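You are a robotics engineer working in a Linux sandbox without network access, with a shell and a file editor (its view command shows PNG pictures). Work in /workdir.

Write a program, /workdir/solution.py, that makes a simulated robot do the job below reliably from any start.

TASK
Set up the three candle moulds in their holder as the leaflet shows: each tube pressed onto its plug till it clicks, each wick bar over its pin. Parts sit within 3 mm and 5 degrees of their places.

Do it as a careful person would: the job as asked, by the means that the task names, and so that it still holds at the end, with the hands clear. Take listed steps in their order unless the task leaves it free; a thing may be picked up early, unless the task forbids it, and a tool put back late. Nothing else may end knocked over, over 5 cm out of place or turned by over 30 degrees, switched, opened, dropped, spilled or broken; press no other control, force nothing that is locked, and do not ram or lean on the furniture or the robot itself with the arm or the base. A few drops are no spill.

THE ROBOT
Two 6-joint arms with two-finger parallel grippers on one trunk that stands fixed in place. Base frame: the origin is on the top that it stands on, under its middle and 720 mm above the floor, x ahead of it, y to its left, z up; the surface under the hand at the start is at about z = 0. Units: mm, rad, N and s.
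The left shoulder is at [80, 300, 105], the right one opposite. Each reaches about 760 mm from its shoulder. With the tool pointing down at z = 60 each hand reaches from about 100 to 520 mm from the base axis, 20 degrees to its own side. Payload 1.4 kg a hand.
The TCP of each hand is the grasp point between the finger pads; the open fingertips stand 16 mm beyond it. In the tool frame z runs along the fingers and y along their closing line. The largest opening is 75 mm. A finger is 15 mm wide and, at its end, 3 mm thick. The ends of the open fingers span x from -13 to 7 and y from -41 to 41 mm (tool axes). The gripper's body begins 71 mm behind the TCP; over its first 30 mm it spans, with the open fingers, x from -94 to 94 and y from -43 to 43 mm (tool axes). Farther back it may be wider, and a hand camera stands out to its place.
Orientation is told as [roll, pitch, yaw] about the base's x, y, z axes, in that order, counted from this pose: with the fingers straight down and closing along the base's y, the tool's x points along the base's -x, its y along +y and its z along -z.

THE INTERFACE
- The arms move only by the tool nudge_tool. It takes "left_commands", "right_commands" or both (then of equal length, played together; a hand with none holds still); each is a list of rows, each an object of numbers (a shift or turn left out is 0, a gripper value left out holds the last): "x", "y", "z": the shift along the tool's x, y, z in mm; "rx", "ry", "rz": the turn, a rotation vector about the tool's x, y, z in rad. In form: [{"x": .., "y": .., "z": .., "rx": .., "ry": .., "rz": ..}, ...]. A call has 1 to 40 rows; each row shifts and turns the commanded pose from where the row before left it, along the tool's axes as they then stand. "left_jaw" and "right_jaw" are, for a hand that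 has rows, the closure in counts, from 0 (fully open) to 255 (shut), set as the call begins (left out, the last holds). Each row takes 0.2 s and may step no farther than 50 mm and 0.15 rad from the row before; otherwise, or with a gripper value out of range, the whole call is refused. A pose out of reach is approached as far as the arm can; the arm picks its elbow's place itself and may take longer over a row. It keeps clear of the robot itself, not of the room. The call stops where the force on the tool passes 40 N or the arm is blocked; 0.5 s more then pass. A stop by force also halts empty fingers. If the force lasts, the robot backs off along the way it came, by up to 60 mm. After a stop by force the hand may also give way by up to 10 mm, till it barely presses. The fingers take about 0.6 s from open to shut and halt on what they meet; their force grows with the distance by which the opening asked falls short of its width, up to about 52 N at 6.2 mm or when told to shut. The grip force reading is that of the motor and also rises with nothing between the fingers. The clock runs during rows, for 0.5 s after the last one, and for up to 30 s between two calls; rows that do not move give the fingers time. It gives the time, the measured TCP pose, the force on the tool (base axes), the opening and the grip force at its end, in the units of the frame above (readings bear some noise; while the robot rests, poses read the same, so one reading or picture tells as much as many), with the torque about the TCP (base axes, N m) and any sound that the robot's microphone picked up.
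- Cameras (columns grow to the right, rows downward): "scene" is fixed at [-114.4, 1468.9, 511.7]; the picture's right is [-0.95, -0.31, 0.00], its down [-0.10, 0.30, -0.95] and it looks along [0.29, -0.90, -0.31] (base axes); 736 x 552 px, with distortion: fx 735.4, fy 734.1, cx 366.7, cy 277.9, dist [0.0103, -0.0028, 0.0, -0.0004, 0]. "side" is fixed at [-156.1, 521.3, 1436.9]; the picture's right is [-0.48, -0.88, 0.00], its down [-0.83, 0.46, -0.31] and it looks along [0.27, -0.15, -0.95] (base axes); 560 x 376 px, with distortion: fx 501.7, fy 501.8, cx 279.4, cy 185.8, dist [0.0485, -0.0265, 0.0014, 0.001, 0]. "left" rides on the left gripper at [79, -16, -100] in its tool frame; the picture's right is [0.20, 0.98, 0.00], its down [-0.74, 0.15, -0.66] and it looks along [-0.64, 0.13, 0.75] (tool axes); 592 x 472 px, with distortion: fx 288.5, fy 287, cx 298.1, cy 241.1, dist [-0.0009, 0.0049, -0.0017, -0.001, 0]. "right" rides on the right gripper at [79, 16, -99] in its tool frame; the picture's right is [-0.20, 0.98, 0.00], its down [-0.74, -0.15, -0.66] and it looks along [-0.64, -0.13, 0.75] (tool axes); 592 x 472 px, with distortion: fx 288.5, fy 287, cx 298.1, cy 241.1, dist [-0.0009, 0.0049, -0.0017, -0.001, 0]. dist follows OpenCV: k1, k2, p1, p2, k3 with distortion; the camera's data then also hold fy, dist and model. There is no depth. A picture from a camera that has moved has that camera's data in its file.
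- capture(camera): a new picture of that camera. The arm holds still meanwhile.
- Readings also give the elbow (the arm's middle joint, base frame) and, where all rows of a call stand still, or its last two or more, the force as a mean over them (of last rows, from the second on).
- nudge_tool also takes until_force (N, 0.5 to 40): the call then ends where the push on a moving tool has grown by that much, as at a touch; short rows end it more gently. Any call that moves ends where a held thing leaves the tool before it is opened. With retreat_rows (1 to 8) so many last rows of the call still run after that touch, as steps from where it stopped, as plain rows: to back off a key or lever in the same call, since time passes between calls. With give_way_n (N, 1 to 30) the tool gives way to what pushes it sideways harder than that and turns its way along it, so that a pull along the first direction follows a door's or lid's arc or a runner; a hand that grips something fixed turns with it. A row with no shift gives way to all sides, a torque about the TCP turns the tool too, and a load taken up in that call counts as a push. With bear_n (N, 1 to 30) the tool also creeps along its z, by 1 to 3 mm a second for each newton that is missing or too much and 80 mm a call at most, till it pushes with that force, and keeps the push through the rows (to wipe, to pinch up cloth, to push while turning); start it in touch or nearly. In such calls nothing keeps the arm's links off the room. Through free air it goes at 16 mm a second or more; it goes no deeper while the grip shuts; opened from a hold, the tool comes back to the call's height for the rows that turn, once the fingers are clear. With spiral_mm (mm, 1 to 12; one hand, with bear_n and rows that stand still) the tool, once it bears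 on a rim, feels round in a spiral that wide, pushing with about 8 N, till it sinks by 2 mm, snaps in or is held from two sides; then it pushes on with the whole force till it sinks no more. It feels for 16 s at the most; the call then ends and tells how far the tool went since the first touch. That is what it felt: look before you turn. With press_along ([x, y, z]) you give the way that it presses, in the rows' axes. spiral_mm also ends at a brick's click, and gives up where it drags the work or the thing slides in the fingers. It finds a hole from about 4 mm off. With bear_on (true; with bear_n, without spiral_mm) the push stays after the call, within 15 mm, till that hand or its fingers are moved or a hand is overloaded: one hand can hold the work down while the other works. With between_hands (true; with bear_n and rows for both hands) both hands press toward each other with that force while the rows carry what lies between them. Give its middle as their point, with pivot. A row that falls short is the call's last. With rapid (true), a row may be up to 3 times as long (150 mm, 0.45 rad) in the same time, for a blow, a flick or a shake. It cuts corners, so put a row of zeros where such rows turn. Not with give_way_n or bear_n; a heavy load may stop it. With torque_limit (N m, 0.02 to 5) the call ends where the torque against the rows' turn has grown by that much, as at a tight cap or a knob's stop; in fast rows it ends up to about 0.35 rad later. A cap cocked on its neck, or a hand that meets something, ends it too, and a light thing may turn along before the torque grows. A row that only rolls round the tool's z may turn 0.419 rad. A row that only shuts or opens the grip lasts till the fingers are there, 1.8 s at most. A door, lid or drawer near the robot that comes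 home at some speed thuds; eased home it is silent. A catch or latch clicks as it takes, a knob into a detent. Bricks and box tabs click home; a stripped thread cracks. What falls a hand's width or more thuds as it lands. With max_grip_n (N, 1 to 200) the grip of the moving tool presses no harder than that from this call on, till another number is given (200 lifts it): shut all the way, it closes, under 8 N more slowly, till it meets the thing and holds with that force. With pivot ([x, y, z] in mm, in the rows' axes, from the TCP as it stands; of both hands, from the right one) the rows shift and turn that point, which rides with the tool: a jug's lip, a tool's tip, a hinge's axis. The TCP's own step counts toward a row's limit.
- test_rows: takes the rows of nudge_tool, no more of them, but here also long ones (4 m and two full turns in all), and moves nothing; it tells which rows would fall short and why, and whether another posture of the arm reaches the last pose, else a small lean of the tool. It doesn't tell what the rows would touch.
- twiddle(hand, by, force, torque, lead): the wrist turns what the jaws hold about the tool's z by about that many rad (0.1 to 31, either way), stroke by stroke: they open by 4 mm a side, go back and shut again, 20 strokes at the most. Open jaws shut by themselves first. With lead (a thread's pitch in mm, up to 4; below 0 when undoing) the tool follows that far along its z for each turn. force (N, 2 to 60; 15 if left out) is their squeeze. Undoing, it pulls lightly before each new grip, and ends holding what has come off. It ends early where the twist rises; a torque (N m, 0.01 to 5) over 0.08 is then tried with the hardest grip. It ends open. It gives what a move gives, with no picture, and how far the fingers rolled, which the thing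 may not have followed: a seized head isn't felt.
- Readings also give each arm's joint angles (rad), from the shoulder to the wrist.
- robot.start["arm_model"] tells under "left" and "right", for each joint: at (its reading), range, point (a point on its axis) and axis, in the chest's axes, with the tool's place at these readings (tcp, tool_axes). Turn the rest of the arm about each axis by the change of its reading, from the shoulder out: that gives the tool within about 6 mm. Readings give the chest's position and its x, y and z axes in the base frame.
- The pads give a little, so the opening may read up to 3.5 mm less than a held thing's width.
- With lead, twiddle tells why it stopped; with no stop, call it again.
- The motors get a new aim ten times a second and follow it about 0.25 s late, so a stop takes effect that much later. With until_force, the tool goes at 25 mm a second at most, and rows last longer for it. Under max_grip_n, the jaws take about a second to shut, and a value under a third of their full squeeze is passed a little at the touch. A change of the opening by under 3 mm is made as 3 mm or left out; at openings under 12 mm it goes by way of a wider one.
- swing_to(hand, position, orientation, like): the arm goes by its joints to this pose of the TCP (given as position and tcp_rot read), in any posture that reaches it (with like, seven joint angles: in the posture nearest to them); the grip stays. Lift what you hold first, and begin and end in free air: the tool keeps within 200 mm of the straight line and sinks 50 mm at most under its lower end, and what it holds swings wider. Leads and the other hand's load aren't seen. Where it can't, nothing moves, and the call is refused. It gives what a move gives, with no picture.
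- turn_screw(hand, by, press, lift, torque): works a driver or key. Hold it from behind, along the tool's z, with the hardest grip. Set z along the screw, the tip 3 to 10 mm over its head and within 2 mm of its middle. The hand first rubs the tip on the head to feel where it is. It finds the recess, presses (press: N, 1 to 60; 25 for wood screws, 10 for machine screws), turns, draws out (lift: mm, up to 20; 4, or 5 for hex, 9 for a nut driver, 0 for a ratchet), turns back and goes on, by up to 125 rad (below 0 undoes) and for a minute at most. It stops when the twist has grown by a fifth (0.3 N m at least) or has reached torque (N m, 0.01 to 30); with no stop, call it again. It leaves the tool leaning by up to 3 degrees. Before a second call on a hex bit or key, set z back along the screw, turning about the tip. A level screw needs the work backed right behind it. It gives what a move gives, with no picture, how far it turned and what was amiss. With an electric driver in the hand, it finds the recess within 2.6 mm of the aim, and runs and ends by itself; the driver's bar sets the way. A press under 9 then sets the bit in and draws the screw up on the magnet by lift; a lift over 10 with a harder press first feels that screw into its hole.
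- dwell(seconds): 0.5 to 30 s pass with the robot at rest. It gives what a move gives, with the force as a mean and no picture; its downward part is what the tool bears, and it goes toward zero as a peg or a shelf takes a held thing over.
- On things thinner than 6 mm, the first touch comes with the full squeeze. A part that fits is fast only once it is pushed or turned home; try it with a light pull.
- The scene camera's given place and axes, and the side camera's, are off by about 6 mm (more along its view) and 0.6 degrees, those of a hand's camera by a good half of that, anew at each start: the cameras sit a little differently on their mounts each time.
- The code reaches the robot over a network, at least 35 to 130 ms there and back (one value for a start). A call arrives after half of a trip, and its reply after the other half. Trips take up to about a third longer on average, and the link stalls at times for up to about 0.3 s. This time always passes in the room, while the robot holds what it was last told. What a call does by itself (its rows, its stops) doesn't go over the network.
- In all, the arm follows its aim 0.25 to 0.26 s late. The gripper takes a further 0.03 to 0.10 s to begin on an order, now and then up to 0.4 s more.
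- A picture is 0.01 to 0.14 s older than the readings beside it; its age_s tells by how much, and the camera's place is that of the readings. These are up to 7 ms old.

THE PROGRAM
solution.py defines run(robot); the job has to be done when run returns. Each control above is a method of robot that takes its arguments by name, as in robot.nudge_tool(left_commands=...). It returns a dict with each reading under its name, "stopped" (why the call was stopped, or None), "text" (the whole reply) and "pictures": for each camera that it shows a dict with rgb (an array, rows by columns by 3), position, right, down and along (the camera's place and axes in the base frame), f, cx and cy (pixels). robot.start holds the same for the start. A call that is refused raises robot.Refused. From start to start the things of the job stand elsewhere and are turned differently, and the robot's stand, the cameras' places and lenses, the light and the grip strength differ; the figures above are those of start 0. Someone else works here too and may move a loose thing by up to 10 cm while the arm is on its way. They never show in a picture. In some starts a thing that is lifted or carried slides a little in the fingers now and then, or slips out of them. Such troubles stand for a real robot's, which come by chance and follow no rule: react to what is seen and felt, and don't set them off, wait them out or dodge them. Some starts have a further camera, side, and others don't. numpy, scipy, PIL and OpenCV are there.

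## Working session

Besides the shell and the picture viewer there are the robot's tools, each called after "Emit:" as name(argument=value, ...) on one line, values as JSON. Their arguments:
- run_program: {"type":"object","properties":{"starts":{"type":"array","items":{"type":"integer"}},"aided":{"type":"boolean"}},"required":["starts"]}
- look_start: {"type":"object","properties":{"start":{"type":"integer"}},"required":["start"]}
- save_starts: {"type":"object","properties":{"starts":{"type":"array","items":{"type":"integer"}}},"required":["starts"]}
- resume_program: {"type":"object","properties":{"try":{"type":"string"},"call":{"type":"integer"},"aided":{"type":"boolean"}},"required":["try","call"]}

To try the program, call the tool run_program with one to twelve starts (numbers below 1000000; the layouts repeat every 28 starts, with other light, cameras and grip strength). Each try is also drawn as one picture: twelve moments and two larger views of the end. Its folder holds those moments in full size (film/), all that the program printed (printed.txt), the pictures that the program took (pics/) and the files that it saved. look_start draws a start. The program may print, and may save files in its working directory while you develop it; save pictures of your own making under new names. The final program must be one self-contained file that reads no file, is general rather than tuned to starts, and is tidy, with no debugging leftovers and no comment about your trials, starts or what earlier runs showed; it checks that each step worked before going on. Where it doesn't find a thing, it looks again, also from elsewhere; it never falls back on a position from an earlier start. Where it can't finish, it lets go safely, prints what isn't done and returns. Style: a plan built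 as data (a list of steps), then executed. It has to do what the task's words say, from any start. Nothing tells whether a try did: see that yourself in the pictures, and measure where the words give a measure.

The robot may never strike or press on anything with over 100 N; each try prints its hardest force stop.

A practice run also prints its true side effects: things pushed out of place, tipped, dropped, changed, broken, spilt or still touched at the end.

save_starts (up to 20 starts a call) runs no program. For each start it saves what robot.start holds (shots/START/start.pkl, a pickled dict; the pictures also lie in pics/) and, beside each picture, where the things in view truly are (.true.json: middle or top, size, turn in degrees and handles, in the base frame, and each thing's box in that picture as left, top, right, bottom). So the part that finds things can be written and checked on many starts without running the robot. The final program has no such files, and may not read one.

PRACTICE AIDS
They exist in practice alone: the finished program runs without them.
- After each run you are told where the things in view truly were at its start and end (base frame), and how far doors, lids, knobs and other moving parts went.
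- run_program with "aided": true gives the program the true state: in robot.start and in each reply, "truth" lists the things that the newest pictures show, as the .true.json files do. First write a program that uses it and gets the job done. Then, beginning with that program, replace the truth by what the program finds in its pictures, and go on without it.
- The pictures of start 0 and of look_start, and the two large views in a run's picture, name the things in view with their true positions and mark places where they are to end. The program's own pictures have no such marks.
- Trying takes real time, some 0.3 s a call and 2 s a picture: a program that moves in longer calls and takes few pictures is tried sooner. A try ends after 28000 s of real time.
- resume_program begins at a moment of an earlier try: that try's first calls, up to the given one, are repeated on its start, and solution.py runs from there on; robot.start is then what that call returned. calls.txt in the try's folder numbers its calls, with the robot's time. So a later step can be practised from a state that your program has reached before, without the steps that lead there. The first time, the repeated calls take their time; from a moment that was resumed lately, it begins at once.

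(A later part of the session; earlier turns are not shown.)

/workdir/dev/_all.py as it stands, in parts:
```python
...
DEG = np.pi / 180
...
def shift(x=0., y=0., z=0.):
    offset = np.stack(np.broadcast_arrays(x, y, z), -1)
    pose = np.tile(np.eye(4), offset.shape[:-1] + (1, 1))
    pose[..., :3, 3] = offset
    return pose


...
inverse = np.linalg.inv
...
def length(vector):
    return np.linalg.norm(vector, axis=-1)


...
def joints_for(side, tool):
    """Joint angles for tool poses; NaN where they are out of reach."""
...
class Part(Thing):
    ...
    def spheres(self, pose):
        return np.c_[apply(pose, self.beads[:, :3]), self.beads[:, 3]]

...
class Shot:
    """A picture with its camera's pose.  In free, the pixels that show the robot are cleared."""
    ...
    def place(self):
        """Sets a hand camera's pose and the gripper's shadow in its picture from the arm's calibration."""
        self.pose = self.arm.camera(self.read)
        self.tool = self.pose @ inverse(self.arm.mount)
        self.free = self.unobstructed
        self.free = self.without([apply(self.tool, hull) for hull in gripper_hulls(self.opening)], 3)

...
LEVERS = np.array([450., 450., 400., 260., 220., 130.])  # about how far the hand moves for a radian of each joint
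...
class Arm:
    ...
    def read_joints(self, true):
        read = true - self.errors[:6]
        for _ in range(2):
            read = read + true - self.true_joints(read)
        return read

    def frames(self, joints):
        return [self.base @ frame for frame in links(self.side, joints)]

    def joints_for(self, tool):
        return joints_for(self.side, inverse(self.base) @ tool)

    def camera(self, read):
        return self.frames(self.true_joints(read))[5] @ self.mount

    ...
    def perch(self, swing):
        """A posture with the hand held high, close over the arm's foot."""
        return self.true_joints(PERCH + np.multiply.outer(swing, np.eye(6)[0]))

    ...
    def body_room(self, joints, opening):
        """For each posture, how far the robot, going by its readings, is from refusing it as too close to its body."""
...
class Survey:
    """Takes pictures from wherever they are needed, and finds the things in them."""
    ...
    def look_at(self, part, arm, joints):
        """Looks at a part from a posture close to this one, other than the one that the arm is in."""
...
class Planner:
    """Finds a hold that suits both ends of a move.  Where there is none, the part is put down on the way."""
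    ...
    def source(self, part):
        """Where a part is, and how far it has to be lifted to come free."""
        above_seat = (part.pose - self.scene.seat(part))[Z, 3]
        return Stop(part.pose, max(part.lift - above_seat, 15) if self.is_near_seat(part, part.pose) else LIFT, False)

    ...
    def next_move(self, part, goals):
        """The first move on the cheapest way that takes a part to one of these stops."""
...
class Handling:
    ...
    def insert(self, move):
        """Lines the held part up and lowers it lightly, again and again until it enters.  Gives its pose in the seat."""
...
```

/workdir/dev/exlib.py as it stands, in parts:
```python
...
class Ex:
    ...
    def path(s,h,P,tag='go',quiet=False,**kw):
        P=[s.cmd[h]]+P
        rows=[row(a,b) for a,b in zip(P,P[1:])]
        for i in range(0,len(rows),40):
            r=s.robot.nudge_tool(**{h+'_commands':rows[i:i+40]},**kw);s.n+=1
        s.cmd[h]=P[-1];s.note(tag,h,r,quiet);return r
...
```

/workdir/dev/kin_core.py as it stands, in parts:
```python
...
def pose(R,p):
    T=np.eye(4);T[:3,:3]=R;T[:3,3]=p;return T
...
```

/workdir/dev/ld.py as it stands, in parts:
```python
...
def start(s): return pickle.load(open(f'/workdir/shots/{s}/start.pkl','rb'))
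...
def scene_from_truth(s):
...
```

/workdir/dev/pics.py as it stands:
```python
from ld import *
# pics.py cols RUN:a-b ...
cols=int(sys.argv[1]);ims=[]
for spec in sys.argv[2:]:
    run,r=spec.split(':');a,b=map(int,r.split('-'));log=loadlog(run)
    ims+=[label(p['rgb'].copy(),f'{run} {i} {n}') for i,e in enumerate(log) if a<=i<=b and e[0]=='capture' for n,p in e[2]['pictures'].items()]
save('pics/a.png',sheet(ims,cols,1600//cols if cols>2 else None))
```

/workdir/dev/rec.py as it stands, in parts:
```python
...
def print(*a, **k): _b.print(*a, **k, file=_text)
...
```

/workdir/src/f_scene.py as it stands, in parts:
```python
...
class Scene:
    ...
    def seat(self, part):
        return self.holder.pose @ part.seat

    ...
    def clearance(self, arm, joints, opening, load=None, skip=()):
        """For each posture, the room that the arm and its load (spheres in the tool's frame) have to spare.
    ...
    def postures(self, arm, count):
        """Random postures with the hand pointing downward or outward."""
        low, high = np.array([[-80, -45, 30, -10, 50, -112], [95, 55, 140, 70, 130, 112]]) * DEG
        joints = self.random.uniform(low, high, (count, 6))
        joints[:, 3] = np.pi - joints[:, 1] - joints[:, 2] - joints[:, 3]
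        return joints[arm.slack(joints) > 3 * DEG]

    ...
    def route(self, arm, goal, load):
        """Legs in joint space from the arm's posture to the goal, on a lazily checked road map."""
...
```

Emit:
run_program(starts=[47,48,49,50,51,52,53,54])

```text
start 47: the program ran to its end; ended at 1002 s after 438 calls; force stops 0; side effects: none; picture: runs/027_start47/film.png
truly, at the start (base frame, mm): slim mould plug middle [577.0, 505.0, 84.0], turned -123.0 degrees; short wick bar middle [389.0, -118.0, 9.0], turned -105.0 degrees; middle mould plug middle [508.0, 365.0, 69.0], turned -91.0 degrees; middle wick bar middle [480.0, 147.0, 9.0], turned 56.0 degrees; stout mould plug middle [336.0, 317.0, 54.0], turned -88.0 degrees; long wick bar middle [227.0, 258.0, 9.0], turned -46.0 degrees; slim mould tube middle [328.0, 53.0, 65.0], turned 112.0 degrees; middle mould tube middle [348.0, -24.0, 23.0], turned -126.0 degrees; stout mould tube middle [0.0, -130.0, 27.0], turned -166.0 degrees; leaflet middle [651.0, 43.0, 133.0], turned -128.0 degrees
truly, at the end (base frame, mm): slim mould plug middle [361.0, 178.0, 98.0], turned 145.0 degrees; short wick bar middle [421.0, -46.0, 7.0], turned 8.0 degrees; middle mould plug middle [300.0, 117.0, 83.0], turned -151.0 degrees; middle wick bar middle [299.0, 116.0, 130.0], turned 45.0 degrees; stout mould plug middle [236.0, 54.0, 68.0], turned 112.0 degrees; long wick bar middle [237.0, 54.0, 100.0], turned 45.0 degrees; slim mould tube middle [361.0, 178.0, 92.0], turned 154.0 degrees; middle mould tube middle [300.0, 117.0, 77.0], turned -56.0 degrees; stout mould tube middle [236.0, 54.0, 62.0], turned 75.0 degrees
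DROP 96 stout plug [329. 291.  44.]
DROP 375 middle bar [465. 149.  61.]
DROP 431 short bar [406. -36.  98.]
98 the stout plug has slipped out of the fingers
377 the middle bar has slipped out of the fingers
390 the middle bar is not seen where it should be
433 the short bar has slipped out of the fingers
438 there is no way to take the short bar to its place
438 there is no way to take the short bar to its place
438 there is no way to take the short bar to its place
438 there is no way to take the short bar to its place
438 there is no way to take the short bar to its place
438 there is no way to take the short bar to its place
438 there is no way to take the short bar to its place
Not done: lay the short bar over its pin; check the stout mould; check
cpu 272

start 48: the program ran to its end; ended at 979 s after 448 calls; force stops 0; side effects: none; picture: runs/027_start48/film.png
truly, at the start (base frame, mm): slim mould plug middle [577.0, 179.0, 84.0], turned 92.0 degrees; short wick bar middle [255.0, 196.0, 9.0], turned 78.0 degrees; middle mould plug middle [636.0, 390.0, 69.0], turned 145.0 degrees; middle wick bar middle [303.0, 366.0, 9.0], turned 41.0 degrees; stout mould plug middle [589.0, 315.0, 54.0], turned -122.0 degrees; long wick bar middle [412.0, 23.0, 9.0], turned -84.0 degrees; slim mould tube middle [333.0, -65.0, 18.0], turned -137.0 degrees; middle mould tube middle [187.0, -7.0, 23.0], turned 105.0 degrees; stout mould tube middle [337.0, -208.0, 27.0], turned -150.0 degrees; leaflet middle [670.0, 37.0, 133.0], turned -136.0 degrees
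truly, at the end (base frame, mm): slim mould plug middle [432.0, 176.0, 98.0], turned 138.0 degrees; short wick bar middle [432.0, 175.0, 160.0], turned -135.0 degrees; middle mould plug middle [372.0, 117.0, 83.0], turned -15.0 degrees; middle wick bar middle [372.0, 117.0, 130.0], turned 45.0 degrees; stout mould plug middle [307.0, 53.0, 68.0], turned 122.0 degrees; long wick bar middle [306.0, 53.0, 100.0], turned -135.0 degrees; slim mould tube middle [432.0, 176.0, 92.0], turned -107.0 degrees; middle mould tube middle [372.0, 117.0, 77.0], turned 45.0 degrees; stout mould tube middle [307.0, 53.0, 62.0], turned 120.0 degrees
DROP 102 middle plug [547. 260.  34.]
DROP 338 long bar [412.  17. 136.]
DROP 384 middle bar [365. 272. 113.]
104 the middle plug has slipped out of the fingers
340 the long bar has slipped out of the fingers
386 the middle bar has slipped out of the fingers
The three moulds are set up.
cpu 134

start 49: the program ran to its end; ended at 800 s after 362 calls; force stops 0; side effects: none; picture: runs/027_start49/film.png
truly, at the start (base frame, mm): slim mould plug middle [267.0, 374.0, 84.0], turned -91.0 degrees; short wick bar middle [343.0, -45.0, 9.0], turned 91.0 degrees; middle mould plug middle [465.0, 285.0, 69.0], turned -46.0 degrees; middle wick bar middle [231.0, 195.0, 9.0], turned 121.0 degrees; stout mould plug middle [622.0, 377.0, 54.0], turned 138.0 degrees; long wick bar middle [457.0, 126.0, 9.0], turned -95.0 degrees; slim mould tube middle [247.0, -179.0, 18.0], turned -78.0 degrees; middle mould tube middle [299.0, -115.0, 23.0], turned -44.0 degrees; stout mould tube middle [110.0, -37.0, 27.0], turned 155.0 degrees; leaflet middle [606.0, -13.0, 133.0], turned -139.0 degrees
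truly, at the end (base frame, mm): slim mould plug middle [361.0, 178.0, 98.0], turned -168.0 degrees; short wick bar middle [345.0, -46.0, 9.0], turned 89.0 degrees; middle mould plug middle [300.0, 118.0, 83.0], turned -150.0 degrees; middle wick bar middle [231.0, 195.0, 9.0], turned 121.0 degrees; stout mould plug middle [236.0, 54.0, 68.0], turned 31.0 degrees; long wick bar middle [410.0, -32.0, 9.0], turned -146.0 degrees; slim mould tube middle [361.0, 178.0, 92.0], turned -91.0 degrees; middle mould tube middle [300.0, 118.0, 77.0], turned 105.0 degrees; stout mould tube middle [236.0, 54.0, 62.0], turned -2.0 degrees
DROP 126 slim plug [287. 355.  40.]
DROP 355 long bar [338.  23. 120.]
128 the slim plug has slipped out of the fingers
357 the long bar has slipped out of the fingers
362 there is no way to take the long bar to its place
362 there is no way to take the long bar to its place
362 there is no way to take the long bar to its place
362 there is no way to take the long bar to its place
362 there is no way to take the long bar to its place
362 there is no way to take the long bar to its place
362 there is no way to take the long bar to its place
Not done: lay the long bar over its pin; lay the middle bar over its p
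cpu 203

start 50: the program ran to its end; ended at 895 s after 403 calls; force stops 0; side effects: none; picture: runs/027_start50/film.png
truly, at the start (base frame, mm): slim mould plug middle [623.0, 441.0, 84.0], turned -58.0 degrees; short wick bar middle [419.0, 278.0, 9.0], turned -157.0 degrees; middle mould plug middle [557.0, 127.0, 69.0], turned -40.0 degrees; middle wick bar middle [137.0, 133.0, 9.0], turned -81.0 degrees; stout mould plug middle [544.0, 286.0, 54.0], turned -127.0 degrees; long wick bar middle [160.0, -5.0, 9.0], turned 10.0 degrees; slim mould tube middle [334.0, -77.0, 18.0], turned 23.0 degrees; middle mould tube middle [318.0, -204.0, 23.0], turned -116.0 degrees; stout mould tube middle [276.0, 309.0, 27.0], turned -46.0 degrees; leaflet middle [653.0, -32.0, 133.0], turned -123.0 degrees
truly, at the end (base frame, mm): slim mould plug middle [431.0, 177.0, 98.0], turned 34.0 degrees; short wick bar middle [419.0, 278.0, 9.0], turned -157.0 degrees; middle mould plug middle [370.0, 118.0, 83.0], turned -127.0 degrees; middle wick bar middle [137.0, 133.0, 9.0], turned -81.0 degrees; stout mould plug middle [307.0, 53.0, 68.0], turned 122.0 degrees; long wick bar middle [181.0, 44.0, 7.0], turned -163.0 degrees; slim mould tube middle [431.0, 177.0, 92.0], turned 146.0 degrees; middle mould tube middle [370.0, 118.0, 77.0], turned -29.0 degrees; stout mould tube middle [307.0, 53.0, 62.0], turned 34.0 degrees
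DROP 130 slim plug [536. 298.  39.]
DROP 396 long bar [269.  50. 140.]
132 the slim plug has slipped out of the fingers
153 the slim plug cannot be put down as it is held
398 the long bar has slipped out of the fingers
403 there is no way to take the long bar to its place
403 there is no way to take the long bar to its place
403 there is no way to take the long bar to its place
403 there is no way to take the long bar to its place
403 there is no way to take the long bar to its place
403 there is no way to take the long bar to its place
403 there is no way to take the long bar to its place
Not done: lay the long bar over its pin; lay the middle bar over its p
cpu 221

start 51: the program ran to its end; ended at 829 s after 364 calls; force stops 0; side effects: none; picture: runs/027_start51/film.png
truly, at the start (base frame, mm): slim mould plug middle [436.0, 400.0, 84.0], turned -5.0 degrees; short wick bar middle [398.0, -42.0, 9.0], turned 58.0 degrees; middle mould plug middle [360.0, 351.0, 69.0], turned -155.0 degrees; middle wick bar middle [542.0, 220.0, 9.0], turned -90.0 degrees; stout mould plug middle [656.0, 358.0, 54.0], turned -35.0 degrees; long wick bar middle [534.0, 419.0, 9.0], turned 94.0 degrees; slim mould tube middle [159.0, 188.0, 18.0], turned 124.0 degrees; middle mould tube middle [145.0, -16.0, 23.0], turned -120.0 degrees; stout mould tube middle [278.0, 284.0, 27.0], turned 89.0 degrees; leaflet middle [683.0, 61.0, 133.0], turned -126.0 degrees
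truly, at the end (base frame, mm): 
DROP 90 middle plug [372. 322.  36.]
DROP 357 middle bar [521. 190.  84.]
92 the middle plug has slipped out of the fingers
359 the middle bar has slipped out of the fingers
364 there is no way to take the middle bar to its place
364 there is no way to take the middle bar to its place
364 there is no way to take the middle bar to its place
364 there is no way to take the middle bar to its place
364 there is no way to take the middle bar to its place
364 there is no way to take the middle bar to its place
364 there is no way to take the middle bar to its place
Not done: lay the middle bar over its pin; lay the short bar over its 
cpu 244

start 52: the program ran to its end; ended at 909 s after 378 calls; force stops 0; side effects: none; picture: runs/027_start52/film.png
truly, at the start (base frame, mm): slim mould plug middle [634.0, 216.0, 84.0], turned 155.0 degrees; short wick bar middle [356.0, 239.0, 9.0], turned -121.0 degrees; middle mould plug middle [543.0, 331.0, 69.0], turned -45.0 degrees; middle wick bar middle [408.0, 307.0, 9.0], turned -84.0 degrees; stout mould plug middle [334.0, 497.0, 54.0], turned 64.0 degrees; long wick bar middle [493.0, 94.0, 9.0], turned 146.0 degrees; slim mould tube middle [416.0, 8.0, 18.0], turned -87.0 degrees; middle mould tube middle [232.0, 169.0, 50.0], turned -53.0 degrees; stout mould tube middle [142.0, 113.0, 27.0], turned -143.0 degrees; leaflet middle [707.0, 3.0, 133.0], turned -130.0 degrees
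truly, at the end (base frame, mm): slim mould plug middle [466.0, 213.0, 98.0], turned 74.0 degrees; short wick bar middle [356.0, 239.0, 9.0], turned -121.0 degrees; middle mould plug middle [406.0, 153.0, 83.0], turned -8.0 degrees; middle wick bar middle [408.0, 307.0, 9.0], turned -84.0 degrees; stout mould plug middle [343.0, 89.0, 68.0], turned -41.0 degrees; long wick bar middle [355.0, -128.0, 7.0], turned 150.0 degrees; slim mould tube middle [466.0, 213.0, 92.0], turned 44.0 degrees; middle mould tube middle [406.0, 153.0, 77.0], turned -172.0 degrees; stout mould tube middle [343.0, 89.0, 62.0], turned 30.0 degrees
DROP 64 long bar [394. -72. 104.]
DROP 146 slim plug [496. 232.  52.]
66 the long bar has slipped out of the fingers
148 the slim plug has slipped out of the fingers
369 the long bar cannot be put down as it is held
378 there is no way to take the long bar to its place
378 there is no way to take the long bar to its place
378 there is no way to take the long bar to its place
378 there is no way to take the long bar to its place
378 there is no way to take the long bar to its place
378 there is no way to take the long bar to its place
378 there is no way to take the long bar to its place
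Not done: lay the long bar over its pin; lay the middle bar over its p
cpu 264

start 53: the program ran to its end; ended at 803 s after 297 calls; force stops 0; side effects: none; picture: runs/027_start53/film.png
truly, at the start (base frame, mm): slim mould plug middle [526.0, 72.0, 84.0], turned 31.0 degrees; short wick bar middle [437.0, -33.0, 9.0], turned -66.0 degrees; middle mould plug middle [649.0, 362.0, 69.0], turned 130.0 degrees; middle wick bar middle [177.0, 137.0, 9.0], turned -177.0 degrees; stout mould plug middle [437.0, 311.0, 54.0], turned 7.0 degrees; long wick bar middle [597.0, 286.0, 9.0], turned -139.0 degrees; slim mould tube middle [301.0, 238.0, 18.0], turned -77.0 degrees; middle mould tube middle [301.0, -50.0, 23.0], turned -2.0 degrees; stout mould tube middle [217.0, 41.0, 27.0], turned 81.0 degrees
truly, at the end (base frame, mm): slim mould plug middle [375.0, 127.0, 41.0], turned 115.0 degrees; short wick bar middle [437.0, -33.0, 9.0], turned -66.0 degrees; middle mould plug middle [406.0, 152.0, 83.0], turned 170.0 degrees; middle wick bar middle [177.0, 137.0, 9.0], turned -177.0 degrees; stout mould plug middle [343.0, 89.0, 68.0], turned 54.0 degrees; long wick bar middle [597.0, 286.0, 9.0], turned -139.0 degrees; slim mould tube middle [301.0, 238.0, 18.0], turned -77.0 degrees; middle mould tube middle [301.0, -50.0, 23.0], turned -2.0 degrees; stout mould tube middle [217.0, 41.0, 27.0], turned 81.0 degrees
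DROP 123 slim plug [475. 180.  44.]
125 the slim plug has slipped out of the fingers
140 the slim plug is not seen where it should be
161 the slim plug is not seen where it should be
172 the slim plug is not seen where it should be
206 not found: slim plug
229 the slim plug is not seen where it should be
265 the slim plug is not seen where it should be
297 not found: slim plug
Not done: put the slim plug into its pocket; press the stout tube onto
cpu 111

start 54: the program ran to its end; ended at 1142 s after 406 calls; force stops 0; side effects: none; picture: runs/027_start54/film.png
truly, at the start (base frame, mm): slim mould plug middle [461.0, 103.0, 84.0], turned 131.0 degrees; short wick bar middle [487.0, -8.0, 9.0], turned -29.0 degrees; middle mould plug middle [686.0, 6.0, 69.0], turned 138.0 degrees; middle wick bar middle [458.0, -119.0, 9.0], turned 169.0 degrees; stout mould plug middle [255.0, -160.0, 54.0], turned 148.0 degrees; long wick bar middle [149.0, -163.0, 9.0], turned 122.0 degrees; slim mould tube middle [94.0, 120.0, 18.0], turned -10.0 degrees; middle mould tube middle [-110.0, 84.0, 23.0], turned -120.0 degrees; stout mould tube middle [136.0, 45.0, 27.0], turned 180.0 degrees; leaflet middle [589.0, -309.0, 133.0], turned -177.0 degrees
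truly, at the end (base frame, mm): slim mould plug middle [380.0, -31.0, 98.0], turned 43.0 degrees; short wick bar middle [487.0, -8.0, 9.0], turned -29.0 degrees; middle mould plug middle [294.0, -31.0, 83.0], turned 108.0 degrees; middle wick bar middle [447.0, -122.0, 7.0], turned -121.0 degrees; stout mould plug middle [205.0, -31.0, 68.0], turned -141.0 degrees; long wick bar middle [204.0, -31.0, 100.0], turned -180.0 degrees; slim mould tube middle [380.0, -31.0, 92.0], turned -40.0 degrees; middle mould tube middle [294.0, -31.0, 77.0], turned -159.0 degrees; stout mould tube middle [205.0, -31.0, 62.0], turned -120.0 degrees; leaflet middle [589.0, -309.0, 133.0], turned -177.0 degrees
DROP 66 stout plug [230. -74.  45.]
DROP 400 middle bar [ 461. -132.   85.]
208 the left hand finds no place to look from
221 there is no free way for the right arm
232 the right hand finds no place to look from
232 the right hand finds no place to look from
232 the right hand finds no place to look from
237 there is no free way for the left arm
242 there is no free way for the left arm
307 the slim tube is not seen where it should be
402 the middle bar has slipped out of the fingers
406 there is no way to take the middle bar to its place
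406 there is no way to take the middle bar to its place
406 there is no way to take the middle bar to its place
406 there is no way to take the middle bar to its place
406 there is no way to take the middle bar to its place
406 there is no way to take the middle bar to its place
406 there is no way to take the middle bar to its place
Not done: lay the middle bar over its pin; lay the short bar over its 
cpu 669
```

```bash
cd /workdir; for s in 47 48 49 50 51 52 53 54; do echo == $s; grep -n -A6 "DROP" runs/027_start$s/dbg.txt | grep -v "    see\|opening\|held" | cut -c1-170 | head -24; done
```

```text
== 47
14:DROP 96 stout plug [329. 291.  44.]
15-98 Trouble in the step "put the stout plug into its pocket": the stout plug has slipped out of the fingers
16-   missing ['stout plug']
17-    inspect stout plug [('stout plug', 0.94), ('stout plug', 0.61), ('stout plug', 0.57), ('middle plug', 0.62), ('slim plug', 0.48)] [ 0.12 -0.98]
18-105 move stout plug left w 3.0 hold [ 0.  0. 52.] 10 from [351.55 273.63   0.  ] to [238.69  54.04  14.  ] True (12, 12)
--
164:DROP 375 middle bar [465. 149.  61.]
165-377 Trouble in the step "lay the middle bar over its pin": the middle bar has slipped out of the fingers
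166-   missing ['middle bar']
167-    inspect middle bar [('middle bar', 0.94), ('middle bar', 0.64), ('middle bar', 0.59), ('middle bar', 0.44), ('middle bar', 0.39), ('middle bar', 0.71), ('short ba
168-384 move middle bar right w 14.0 hold [-6.43  0.   22.66] 40 from [467.87 144.83   0.  ] to [302.21 117.8  123.  ] True (20, 20)
170-390 Trouble in the step "lay the middle bar over its pin": the middle bar is not seen where it should be
--
192:DROP 431 short bar [406. -36.  98.]
193-433 Trouble in the step "lay the short bar over its pin": the short bar has slipped out of the fingers
194-   missing ['short bar']
195-438 Trouble in the step "lay the short bar over its pin": there is no way to take the short bar to its place
196-438 Trouble in the step "lay the short bar over its pin": there is no way to take the short bar to its place
197-438 Trouble in the step "lay the short bar over its pin": there is no way to take the short bar to its place
198-438 Trouble in the step "lay the short bar over its pin": there is no way to take the short bar to its place
== 48
26:DROP 102 middle plug [547. 260.  34.]
27-104 Trouble in the step "put the middle plug into its pocket": the middle plug has slipped out of the fingers
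28-   missing ['middle plug']
29-    inspect middle plug [('middle plug', 0.94), ('middle plug', 0.6), ('middle plug', 0.55), ('slim plug', 0.66)] [-0.44  1.47]
30-111 move middle plug left w 3.0 hold [ 0.  0. 82.] 20 from [546.5  268.98   0.  ] to [373.95 117.34  14.  ] True (13, 13)
--
150:DROP 338 long bar [412.  17. 136.]
151-340 Trouble in the step "lay the long bar over its pin": the long bar has slipped out of the fingers
152-   missing ['long bar']
153-    inspect long bar [('long bar', 0.93), ('long bar', 0.64), ('long bar', 0.64), ('long bar', 0.33), ('long bar', 0.33), ('long bar', 0.73), ('middle bar', 0.75), ('
154-347 move long bar right w 14.0 hold [-4.23  0.   24.06] 25 from [461.76  16.5    0.  ] to [310.37  53.64  93.  ] True (31, 31)
--
174:DROP 384 middle bar [365. 272. 113.]
175-386 Trouble in the step "lay the middle bar over its pin": the middle bar has slipped out of the fingers
176-   missing ['middle bar']
177-    inspect middle bar [('middle bar', 0.92), ('middle bar', 0.58), ('middle bar', 0.61), ('middle bar', 0.21), ('middle bar', 0.21), ('middle bar', 0.68), ('short ba
178-392 move middle bar left w 64.0 hold [-0.   -2.59 21.66] 15 from [357.8  264.98   0.  ] to [373.95 117.34 123.  ] True (16, 16)
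== 49
40:DROP 126 slim plug [287. 355.  40.]
41-128 Trouble in the step "put the slim plug into its pocket": the slim plug has slipped out of the fingers
42-   missing ['slim plug']
43-    inspect slim plug [('slim plug', 0.87), ('slim plug', 0.68), ('slim plug', 0.7)] [0.05 0.2 ]
44-135 move slim plug left w 3.0 hold [  0.   0. 112.] 20 from [287.64 352.92   0.  ] to [362.06 176.62  14.  ] True (14, 14)
--
154:DROP 355 long bar [338.  23. 120.]
155-357 Trouble in the step "lay the long bar over its pin": the long bar has slipped out of the fingers
156-   missing ['long bar']
157-362 Trouble in the step "lay the long bar over its pin": there is no way to take the long bar to its place
158-362 Trouble in the step "lay the long bar over its pin": there is no way to take the long bar to its place
159-362 Trouble in the step "lay the long bar over its pin": there is no way to take the long bar to its place
160-362 Trouble in the step "lay the long bar over its pin": there is no way to take the long bar to its place
== 50
39:DROP 130 slim plug [536. 298.  39.]
40-132 Trouble in the step "put the slim plug into its pocket": the slim plug has slipped out of the fingers
41-   missing ['slim plug']
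42-    inspect slim plug [('slim plug', 0.6), ('slim plug', 0.85), ('slim plug', 0.6)] [-1.   -2.86]
43-139 move slim plug left w 3.0 hold [ 6.13  0.   51.14] -50 from [498.23 330.38  21.94] to [460. 520.   0.] False (31, 16)
--
164:DROP 396 long bar [269.  50. 140.]
165-398 Trouble in the step "lay the long bar over its pin": the long bar has slipped out of the fingers
166-   missing ['long bar']
167-    on base long bar 0.42 -0.1 [ 2.99 -0.42  0.52 -2.33  0.05 -5.01]
168-403 Trouble in the step "lay the long bar over its pin": there is no way to take the long bar to its place
169-403 Trouble in the step "lay the long bar over its pin": there is no way to take the long bar to its place
170-403 Trouble in the step "lay the long bar over its pin": there is no way to take the long bar to its place
== 51
23:DROP 90 middle plug [372. 322.  36.]
24-92 Trouble in the step "put the middle plug into its pocket": the middle plug has slipped out of the fingers
25-   missing ['middle plug']
26-    inspect middle plug [('middle plug', 0.91), ('middle plug', 0.64), ('middle plug', 0.59), ('slim plug', 0.62)] [ 0.78 -1.4 ]
27-100 move middle plug left w 3.0 hold [ 0.  0. 82.] 10 from [372.34 325.44   0.  ] to [371.73 187.57  14.  ] True (13, 13)
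--
162:DROP 357 middle bar [521. 190.  84.]
163-359 Trouble in the step "lay the middle bar over its pin": the middle bar has slipped out of the fingers
164-   missing ['middle bar']
165-364 Trouble in the step "lay the middle bar over its pin": there is no way to take the middle bar to its place
166-364 Trouble in the step "lay the middle bar over its pin": there is no way to take the middle bar to its place
167-364 Trouble in the step "lay the middle bar over its pin": there is no way to take the middle bar to its place
168-364 Trouble in the step "lay the middle bar over its pin": there is no way to take the middle bar to its place
== 52
7:DROP 64 long bar [394. -72. 104.]
8-66 Trouble in the step "keep the long bar within reach": the long bar has slipped out of the fingers
9-   missing ['long bar']
10-    inspect stout plug [('stout plug', 0.91), ('middle plug', 0.59), ('slim plug', 0.48)] [-0.69 -1.15]
11-73 move stout plug left w 3.0 hold [ 0.  0. 52.] 10 from [333.55 498.63   0.  ] to [343.83  89.35  14.  ] True (12, 12)
--
50:DROP 146 slim plug [496. 232.  52.]
51-148 Trouble in the step "put the slim plug into its pocket": the slim plug has slipped out of the fingers
52-   missing ['slim plug']
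53-    on base slim plug 0.82 5.6 [23.32 20.14  4.33  0.37 -0.18 -0.02]
54-153 move slim plug left w 3.0 hold [  0.   0. 112.] 20 from [469.71 243.91  18.33] to [467.48 213.19  14.  ] True (14, 14)
== 53
39:DROP 123 slim plug [475. 180.  44.]
40-125 Trouble in the step "put the slim plug into its pocket": the slim plug has slipped out of the fingers
41-   missing ['slim plug']
42-    on base slim plug 0.75 6.1 [ 0.24  3.13  4.71 -5.62  2.12  0.  ]
43-130 move slim plug left w 3.0 hold [  0.   0. 112.] 20 from [465.68 215.49  18.71] to [467.72 213.11  14.  ] True (14, 14)
== 54
7:DROP 66 stout plug [230. -74.  45.]
13-    hover [-0.41 -0.19 12.89]
--
186:DROP 400 middle bar [ 461. -132.   85.]
187-402 Trouble in the step "lay the middle bar over its pin": the middle bar has slipped out of the fingers
188-   missing ['middle bar']
189-406 Trouble in the step "lay the middle bar over its pin": there is no way to take the middle bar to its place
190-406 Trouble in the step "lay the middle bar over its pin": there is no way to take the middle bar to its place
191-406 Trouble in the step "lay the middle bar over its pin": there is no way to take the middle bar to its place
192-406 Trouble in the step "lay the middle bar over its pin": there is no way to take the middle bar to its place
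```

```bash
cd /workdir; python3 dev/pics.py 4 027_start47:434-438 027_start49:358-362 027_start50:399-403 027_start51:360-364 027_start52:370-378 027_start54:403-406 027_start53:126-142
```

```text
(no output)
```

View /workdir/pics/a.png

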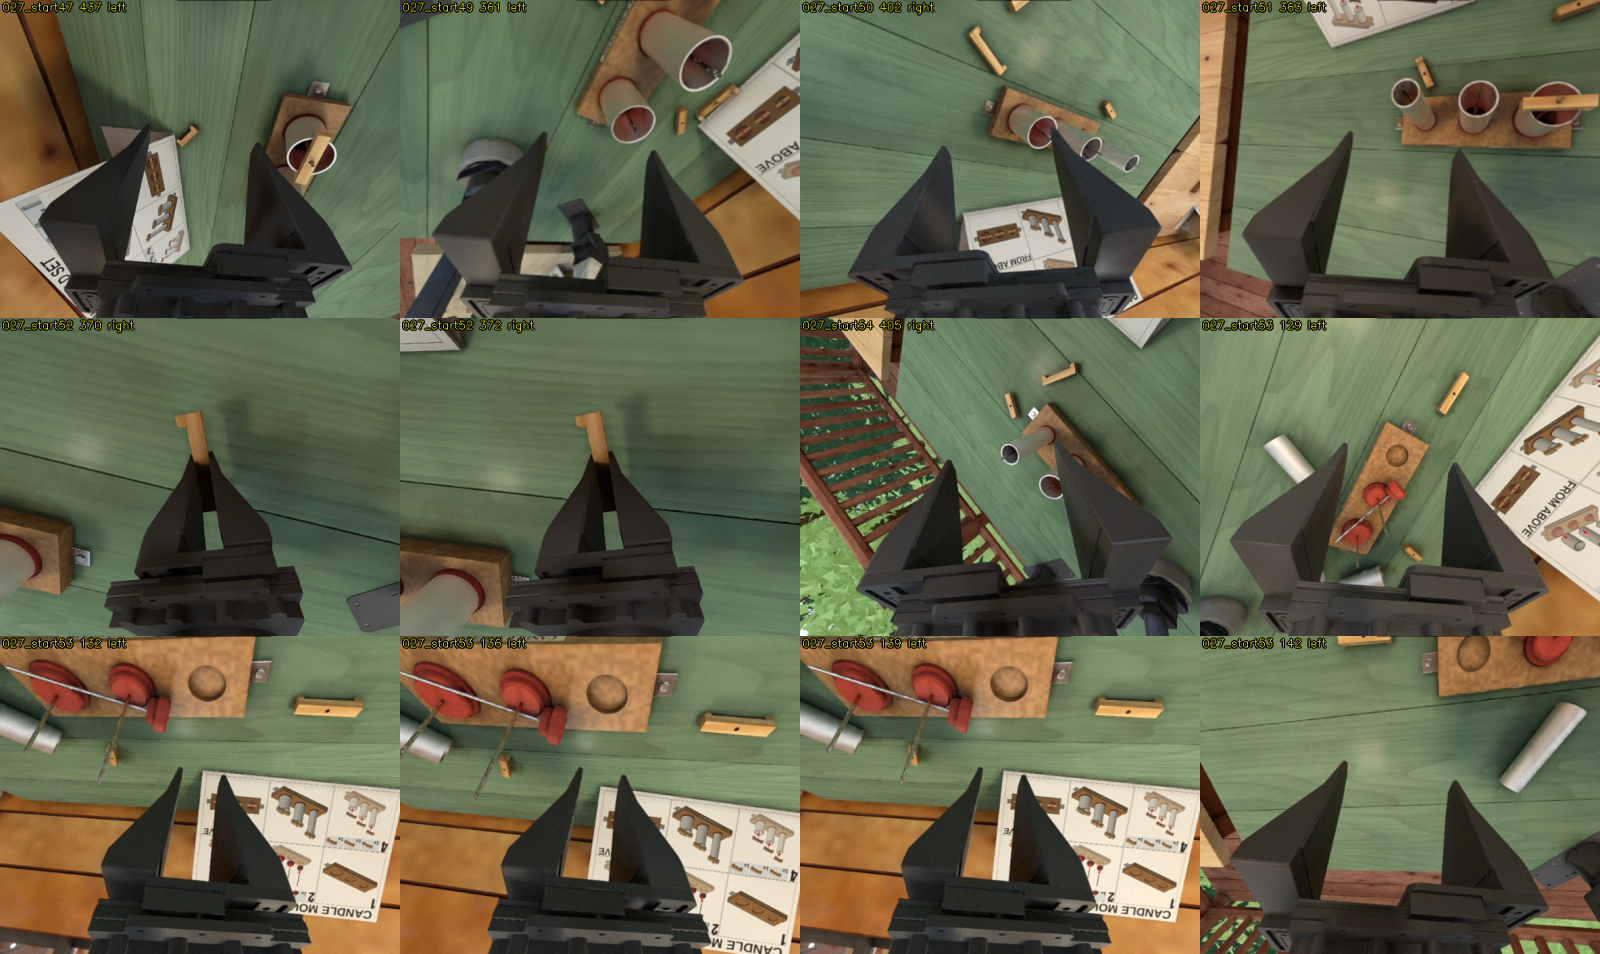

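```bash
cd /workdir; grep -n "Trouble\| move \|stopped\|inspect\|missing" runs/027_start54/dbg.txt | cut -c1-190 | sed -n 8,34p; cat dev/p1.py; cat dev/rp.py
```

```text
44:131 move slim plug left w 3.0 hold [  0.   0. 112.] 30 from [462.77 103.61   0.  ] to [381.02 -29.42  14.  ] True (15, 15)
59:    inspect stout tube [('stout tube', 0.3), ('stout tube', 0.9), ('middle tube', 0.58), ('slim tube', 0.52)] [-1.61  0.67]
60:156 move stout tube left w 56.0 hold [-3.24  0.   17.35] 54 from [134.5   45.54  28.  ] to [ 300. -160.   35.] False (31, 19)
66:    inspect stout tube [('stout tube', 0.96), ('middle tube', 0.24)] [0.   0.31]
67:179 move stout tube right w 56.0 hold [-0.97  0.   18.88] 14 from [ 298.62 -161.14   35.  ] to [206.02 -29.74  62.  ] True (12, 12)
86:208 Trouble in the step "press the middle tube onto its plug": the left hand finds no place to look from
87:    inspect middle tube [('middle tube', 0.95), ('slim tube', 0.54)] [2.29 0.02]
88:211 move middle tube right w 46.0 hold [-3.24  0.   32.35] 54 from [-109.65   85.19   23.  ] to [ 280. -180.   50.] False (41, 24)
93:221 Trouble in the step "press the middle tube onto its plug": there is no free way for the right arm
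95:   missing ['middle tube']
96:   missing ['middle tube']
97:232 Trouble in the step "press the middle tube onto its plug": the right hand finds no place to look from
98:232 Trouble in the step "press the middle tube onto its plug": the right hand finds no place to look from
99:232 Trouble in the step "press the middle tube onto its plug": the right hand finds no place to look from
100:    inspect middle tube [('middle tube', 0.88), ('slim tube', 0.56)] [ 1.3  -1.12]
101:235 move middle tube left w 46.0 hold [4. 0. 0.] -90 from [-109.5    85.01   23.  ] to [300. 140.  23.] False (48, 18)
102:237 Trouble in the step "press the middle tube onto its plug": there is no free way for the left arm
103:    inspect middle tube [('middle tube', 0.89), ('slim tube', 0.57)] [0.61 0.39]
104:240 move middle tube left w 46.0 hold [3.39 0.   2.12] -58 from [-108.89   85.4    23.  ] to [300. 140.  50.] False (57, 38)
105:242 Trouble in the step "press the middle tube onto its plug": there is no free way for the left arm
106:    inspect middle tube [('middle tube', 0.88), ('slim tube', 0.56)] [-0.37 -0.16]
107:245 move middle tube right w 46.0 hold [ 2.68  0.   32.97] -42 from [-109.26   85.24   23.  ] to [ 280. -180.   50.] False (56, 38)
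113:    inspect middle tube [('middle tube', 0.9), ('middle tube', 0.33)] [ 0.83 -0.31]
114:269 move middle tube right w 46.0 hold [-1.5   0.   23.71] 22 from [ 282.37 -180.96   50.  ] to [296.02 -29.57  77.  ] True (18, 18)
134:    inspect slim tube [('slim tube', 0.96)] [-1.2   0.96]
135:301 move slim tube left w 36.0 hold [-3.76  0.   26.37] 70 from [ 92.31 121.52  18.  ] to [300. 140.  65.] False (41, 14)
137:307 Trouble in the step "press the slim tube onto its plug": the slim tube is not seen where it should be
from ld import *
from multiprocessing import Pool
def tilt(m): return np.arcsin(-m.hold[2,0])/DEG
def desc(m): return f"{m.arm.name[0]}w{m.width:.0f}t{tilt(m):.0f}"+('*' if not np.allclose(m.source.askew,np.eye(4)) else '')
def one(s):
    scene=scene_from_truth(s);pl=Planner(scene);line=[];T=time.time();n=0
    for p in scene.parts:
        with scene.foreseeing(p): later=pl.effort(p)
        if later>14 and pl.effort(p)<later-4:
            try: m=pl.next_move(p,pl.open_stops(p));line.append(f'ASIDE {p.name} {later:.0f} c{pl.debug[0]} {desc(m)}');p.pose=m.stop.pose;n+=1
            except Trouble: line.append('ASIDE FAIL '+p.name)
    for p in scene.parts:
        out=[];cost=None;at=p.pose[:2,3].round()
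        for _ in range(4):
            try: m=pl.next_move(p,[pl.seat(p)])
            except Trouble:
                out.append('FAIL-'+('seat' if pl.effort(p)<np.inf else 'source'));p.pose=pl.seat(p).pose;cost=999;break
            cost=cost or pl.debug[0];n+=1
            out.append(desc(m))
            p.pose=m.stop.pose
            if m.stop.is_seat: break
        if cost>45 or len(out)>2 or '*' in out[0] or (isinstance(p,Tube) and tilt(m)>40): line.append(f'{p.name}{at} c{cost} '+'>'.join(out))
    return f'{s} ({time.time()-T:.0f}s, {n}) '+' | '.join(line)
if __name__=='__main__':
    with Pool(2) as pool:
        for r in pool.imap(one,[int(a) for a in sys.argv[1:]] or LAYOUTS): print(r,flush=True)
"""Replays a run through the very solution.py that made it, and keeps every fit."""
import sys,glob,pickle,types,io,contextlib,numpy as np,cv2
sys.path.insert(0,'/workdir/dev')
from ld import Replay,End,save,sheet,label
def replay(run,stop=10**9):
    d=sorted(glob.glob(f'/workdir/runs/{run}*'))[0];m=types.ModuleType('old');exec(open(d+'/solution.py').read(),m.__dict__)
    r=Replay(run,stop);fits=[];box={}
    class R(m.Recorder): pass
    rec=R(r);fit0=m.Shot.fit;init0=m.Survey.__init__
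    def fit(self,thing,pose,*a,**k):
        f=fit0(self,thing,pose,*a,**k);fits.append((r.i,self,thing,pose,a,k,f));return f
    def init(self,scene): init0(self,scene);box['sv']=self
    m.Shot.fit=fit;m.Survey.__init__=init
    with contextlib.redirect_stdout(io.StringIO()):
        try: m.body(rec)
        except End: pass
        except Exception as e: box['error']=e
    m.Shot.fit=fit0
    return m,box['sv'],fits
def draw(m,shot,items,k=2,crop=None):
    im=cv2.resize(shot.rgb,None,fx=k,fy=k,interpolation=cv2.INTER_CUBIC)
    for thing,pose,others in items:
        sm=shot.visible_edges(thing,pose,others)
        for u in shot.project(m.apply(pose,sm[:,0])): cv2.circle(im,tuple(np.round((u+.5)*k-.5).astype(int).tolist()),1,(0,255,255),-1)
    return im if crop is None else im[crop[1]*k:crop[3]*k,crop[0]*k:crop[2]*k]
```

View /workdir/runs/027_start54/film.png

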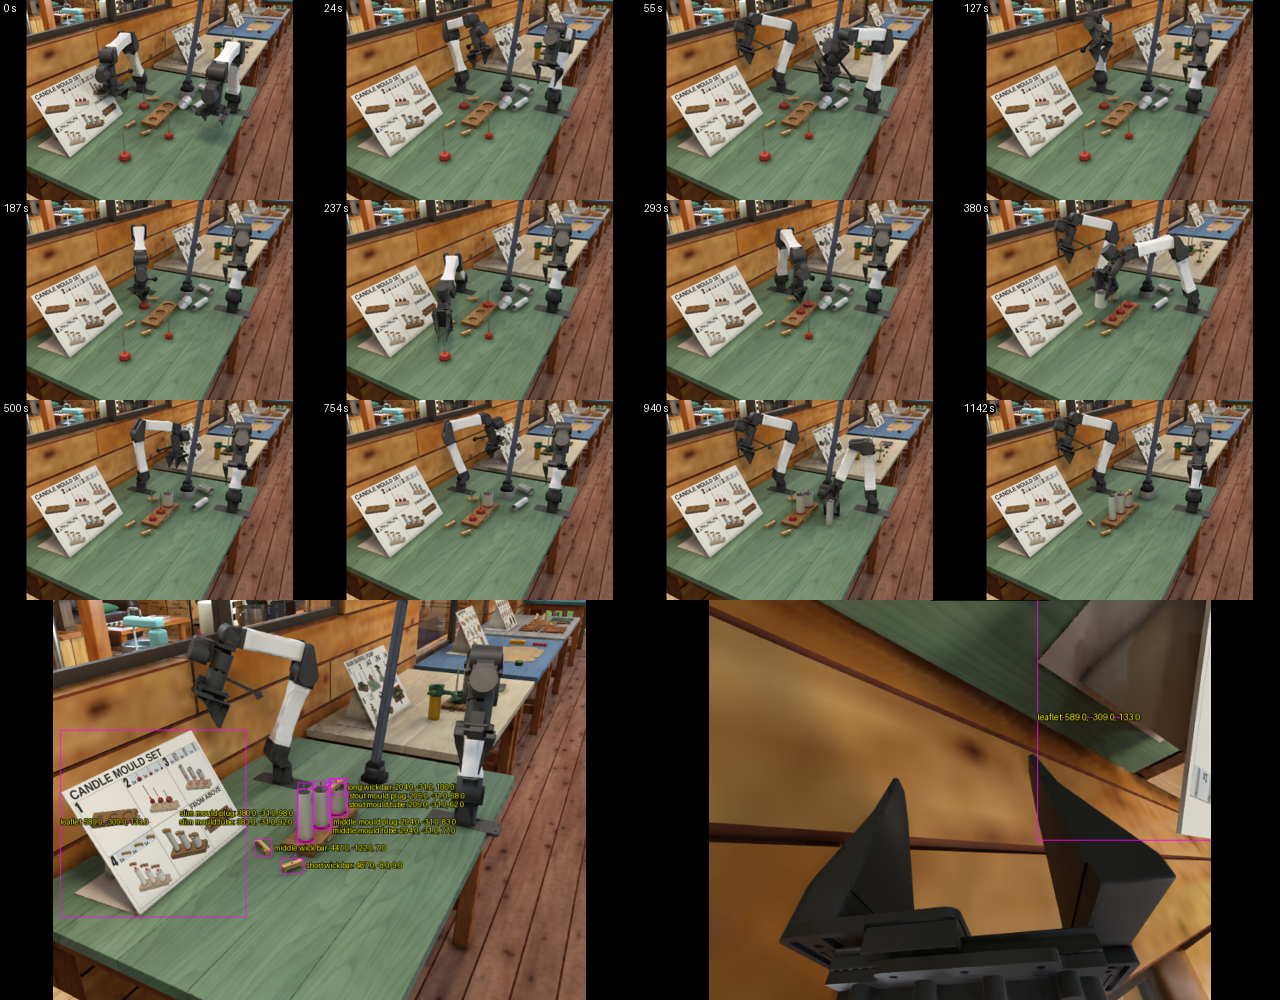

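```bash
cd /workdir; cat > dev/r1.py <<'E'
from ld import *
from multiprocessing import Pool
# routes to and from the tube behind the mast
def setup(seed):
    scene=scene_from_truth(26);scene.random=np.random.default_rng(seed)
    for p in scene.parts[:4]: p.pose=scene.seat(p);p.is_seated=True
    tube=scene.tubes[1];tube.pose=shift(*scene.random.normal(size=2)*2)@tube.pose
    for a in scene.arms:
        pic=start(26)['pictures'][a.name];s=Shot(pic,a.camera(a.read));s.arm,s.read,s.opening=a,a.read,75.;s.unobstructed=s.free;s.place();scene.lenses[a]=s
        a.read=a.read_joints(a.home);a.opening=75.
    return scene,tube
def one(seed):
    scene,tube=setup(seed);pl=Planner(scene);sv=Survey(scene);out=[]
    def travel(arm,goal):
        legs=scene.route(arm,goal,None if arm.held is None else arm.held.spheres(arm.held.grip))
        arm.trail=arm.trail+[l[0] for l in legs];arm.read=arm.read_joints(goal);out[-1]+=f' {len(legs)}L{sum(length((l[-1]-l[0])*LEVERS) for l in legs):.0f}'
    sv.look_from=lambda arm,j: travel(arm,j)
    for k in range(3):
        t=time.time()
        for a in scene.arms: a.read=a.read_joints(a.home);a.held=None;a.opening=75.;a.trail=[]
        m=pl.next_move(tube,[pl.seat(tube)]);arm=m.arm;out.append(f'{arm.name[0]} t{np.arcsin(-m.hold[2,0])/DEG:.0f} c{pl.debug[0]}')
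        tool=m.source.pose@m.hold
        try:
            stage='look';sv.look_at(tube,arm,arm.joints_for(tool@shift(z=-55)))
            stage='ready';travel(arm,arm.joints_for(tool@shift(z=-55)))
            arm.read=arm.read_joints(arm.joints_for(shift(z=35)@tool));arm.held=tube;tube.grip=inverse(m.hold);arm.opening=46
            stage='carry';travel(arm,arm.joints_for(shift(z=35)@m.target.pose@m.hold))
            stage='ok'
        except NoWay: stage='FAIL '+stage
        arm.held=None
        out[-1]+=f' {stage} {time.time()-t:.0f}s'
        pl.shunned.append((arm,arm.joints_for(tool)))
    return ' | '.join(out)
if __name__=='__main__':
    with Pool(2) as pool:
        for r in pool.imap(one,range(int(sys.argv[1]))): print(r,flush=True)
E
OMP_NUM_THREADS=1 timeout 560 python3 dev/r1.py 6
```

```text
l t-50 c37 FAIL look 123s | r t54 c39 3L1836 2L154 FAIL carry 49s | r t-42 c44 3L1801 1L135 FAIL carry 24s
l t-50 c37 FAIL look 128s | r t54 c39 3L1918 1L60 FAIL carry 26s | r t-42 c45 3L1765 1L167 FAIL carry 70s
l t-50 c37 FAIL look 126s | r t54 c39 3L1925 1L74 FAIL carry 24s | r t-42 c43 3L1822 1L116 FAIL carry 40s
r t54 c39 4L2109 1L87 FAIL carry 46s | r t-42 c42 3L1732 1L231 FAIL carry 21s | l t-58 c44 FAIL look 122s
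l t-50 c37 FAIL look 118s | r t54 c39 3L1818 1L74 5L1477 ok 4s | r t-42 c43 3L1752 1L129 FAIL carry 22s
```

```bash
cd /workdir; cat > /tmp/t1.py <<'E'
import sys; sys.path.insert(0,'/workdir/dev')
from r1 import *
scene,tube=setup(0);pl=Planner(scene)
arm=scene.arms[0]
for n in (1,30,300,3000):
    J=scene.postures(arm,n*4)[:n];t=time.time();scene.clearance(arm,J,75.);print(n,len(J),time.time()-t)
m=pl.next_move(tube,[pl.seat(tube)]);tool=m.source.pose@m.hold
print(m.arm.name,tool)
j=m.arm.joints_for(tool@shift(z=-55));print(j/DEG,scene.clearance(m.arm,j[None],75.),m.arm.body_room(j[None],75.))
for f in m.arm.frames(j): print(f[:3,3])
sw=np.arange(-60,171,10)*DEG
for a in scene.arms: print(a.name,a.home_swing/DEG,scene.clearance(a,a.perch(sw),75.).round())
print(scene.holder.pose,[ (w.pose[:3,3],w.half) for w in scene.walls])
E
OMP_NUM_THREADS=1 python3 /tmp/t1.py
```

```text
1 1 0.008811473846435547
30 30 0.011568307876586914
300 300 0.018921375274658203
3000 3000 0.07045245170593262
left [[   0.53    0.84   -0.15 -109.15]
 [   0.58   -0.48   -0.66   86.36]
 [  -0.62    0.26   -0.74   25.96]
 [   0.      0.      0.      1.  ]]
[149.52 -26.67 144.82  29.54 119.08  15.63] [3.06] [20.26]
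[ 61.5  299.97 107.68]
[ 44.26 289.83 107.53]
[144.35 349.94 344.37]
[-65.67 226.02 279.86]
[-99.22 205.96 217.03]
[-100.92  122.43   66.66]
left 0.0 [-144. -128. -105.  -77.  -44.   -7.   33.   37.   23.   10.   -3.  -14.  -22.  -29.  -33.  -34.  -33.  -29.  -22.  -14.   -3.   10.   23.   37.]
right -29.999999999999996 [-29. -13.   9.  37.  50.  50.  50.  50.  50.  50.  50.  50.  50.  50.  50.  50.  37.  41.  41.  39.  50.  50.  50.  50.]
[[  1.   0.   0. 288.]
 [  0.   1.   0. -32.]
 [  0.   0.   1.   0.]
 [  0.   0.   0.   1.]] [(array([ 288., -759.,  500.]), array([2000.,  250., 1500.])), (array([288., 645., 500.]), array([2000.,  250., 1500.]))]
```

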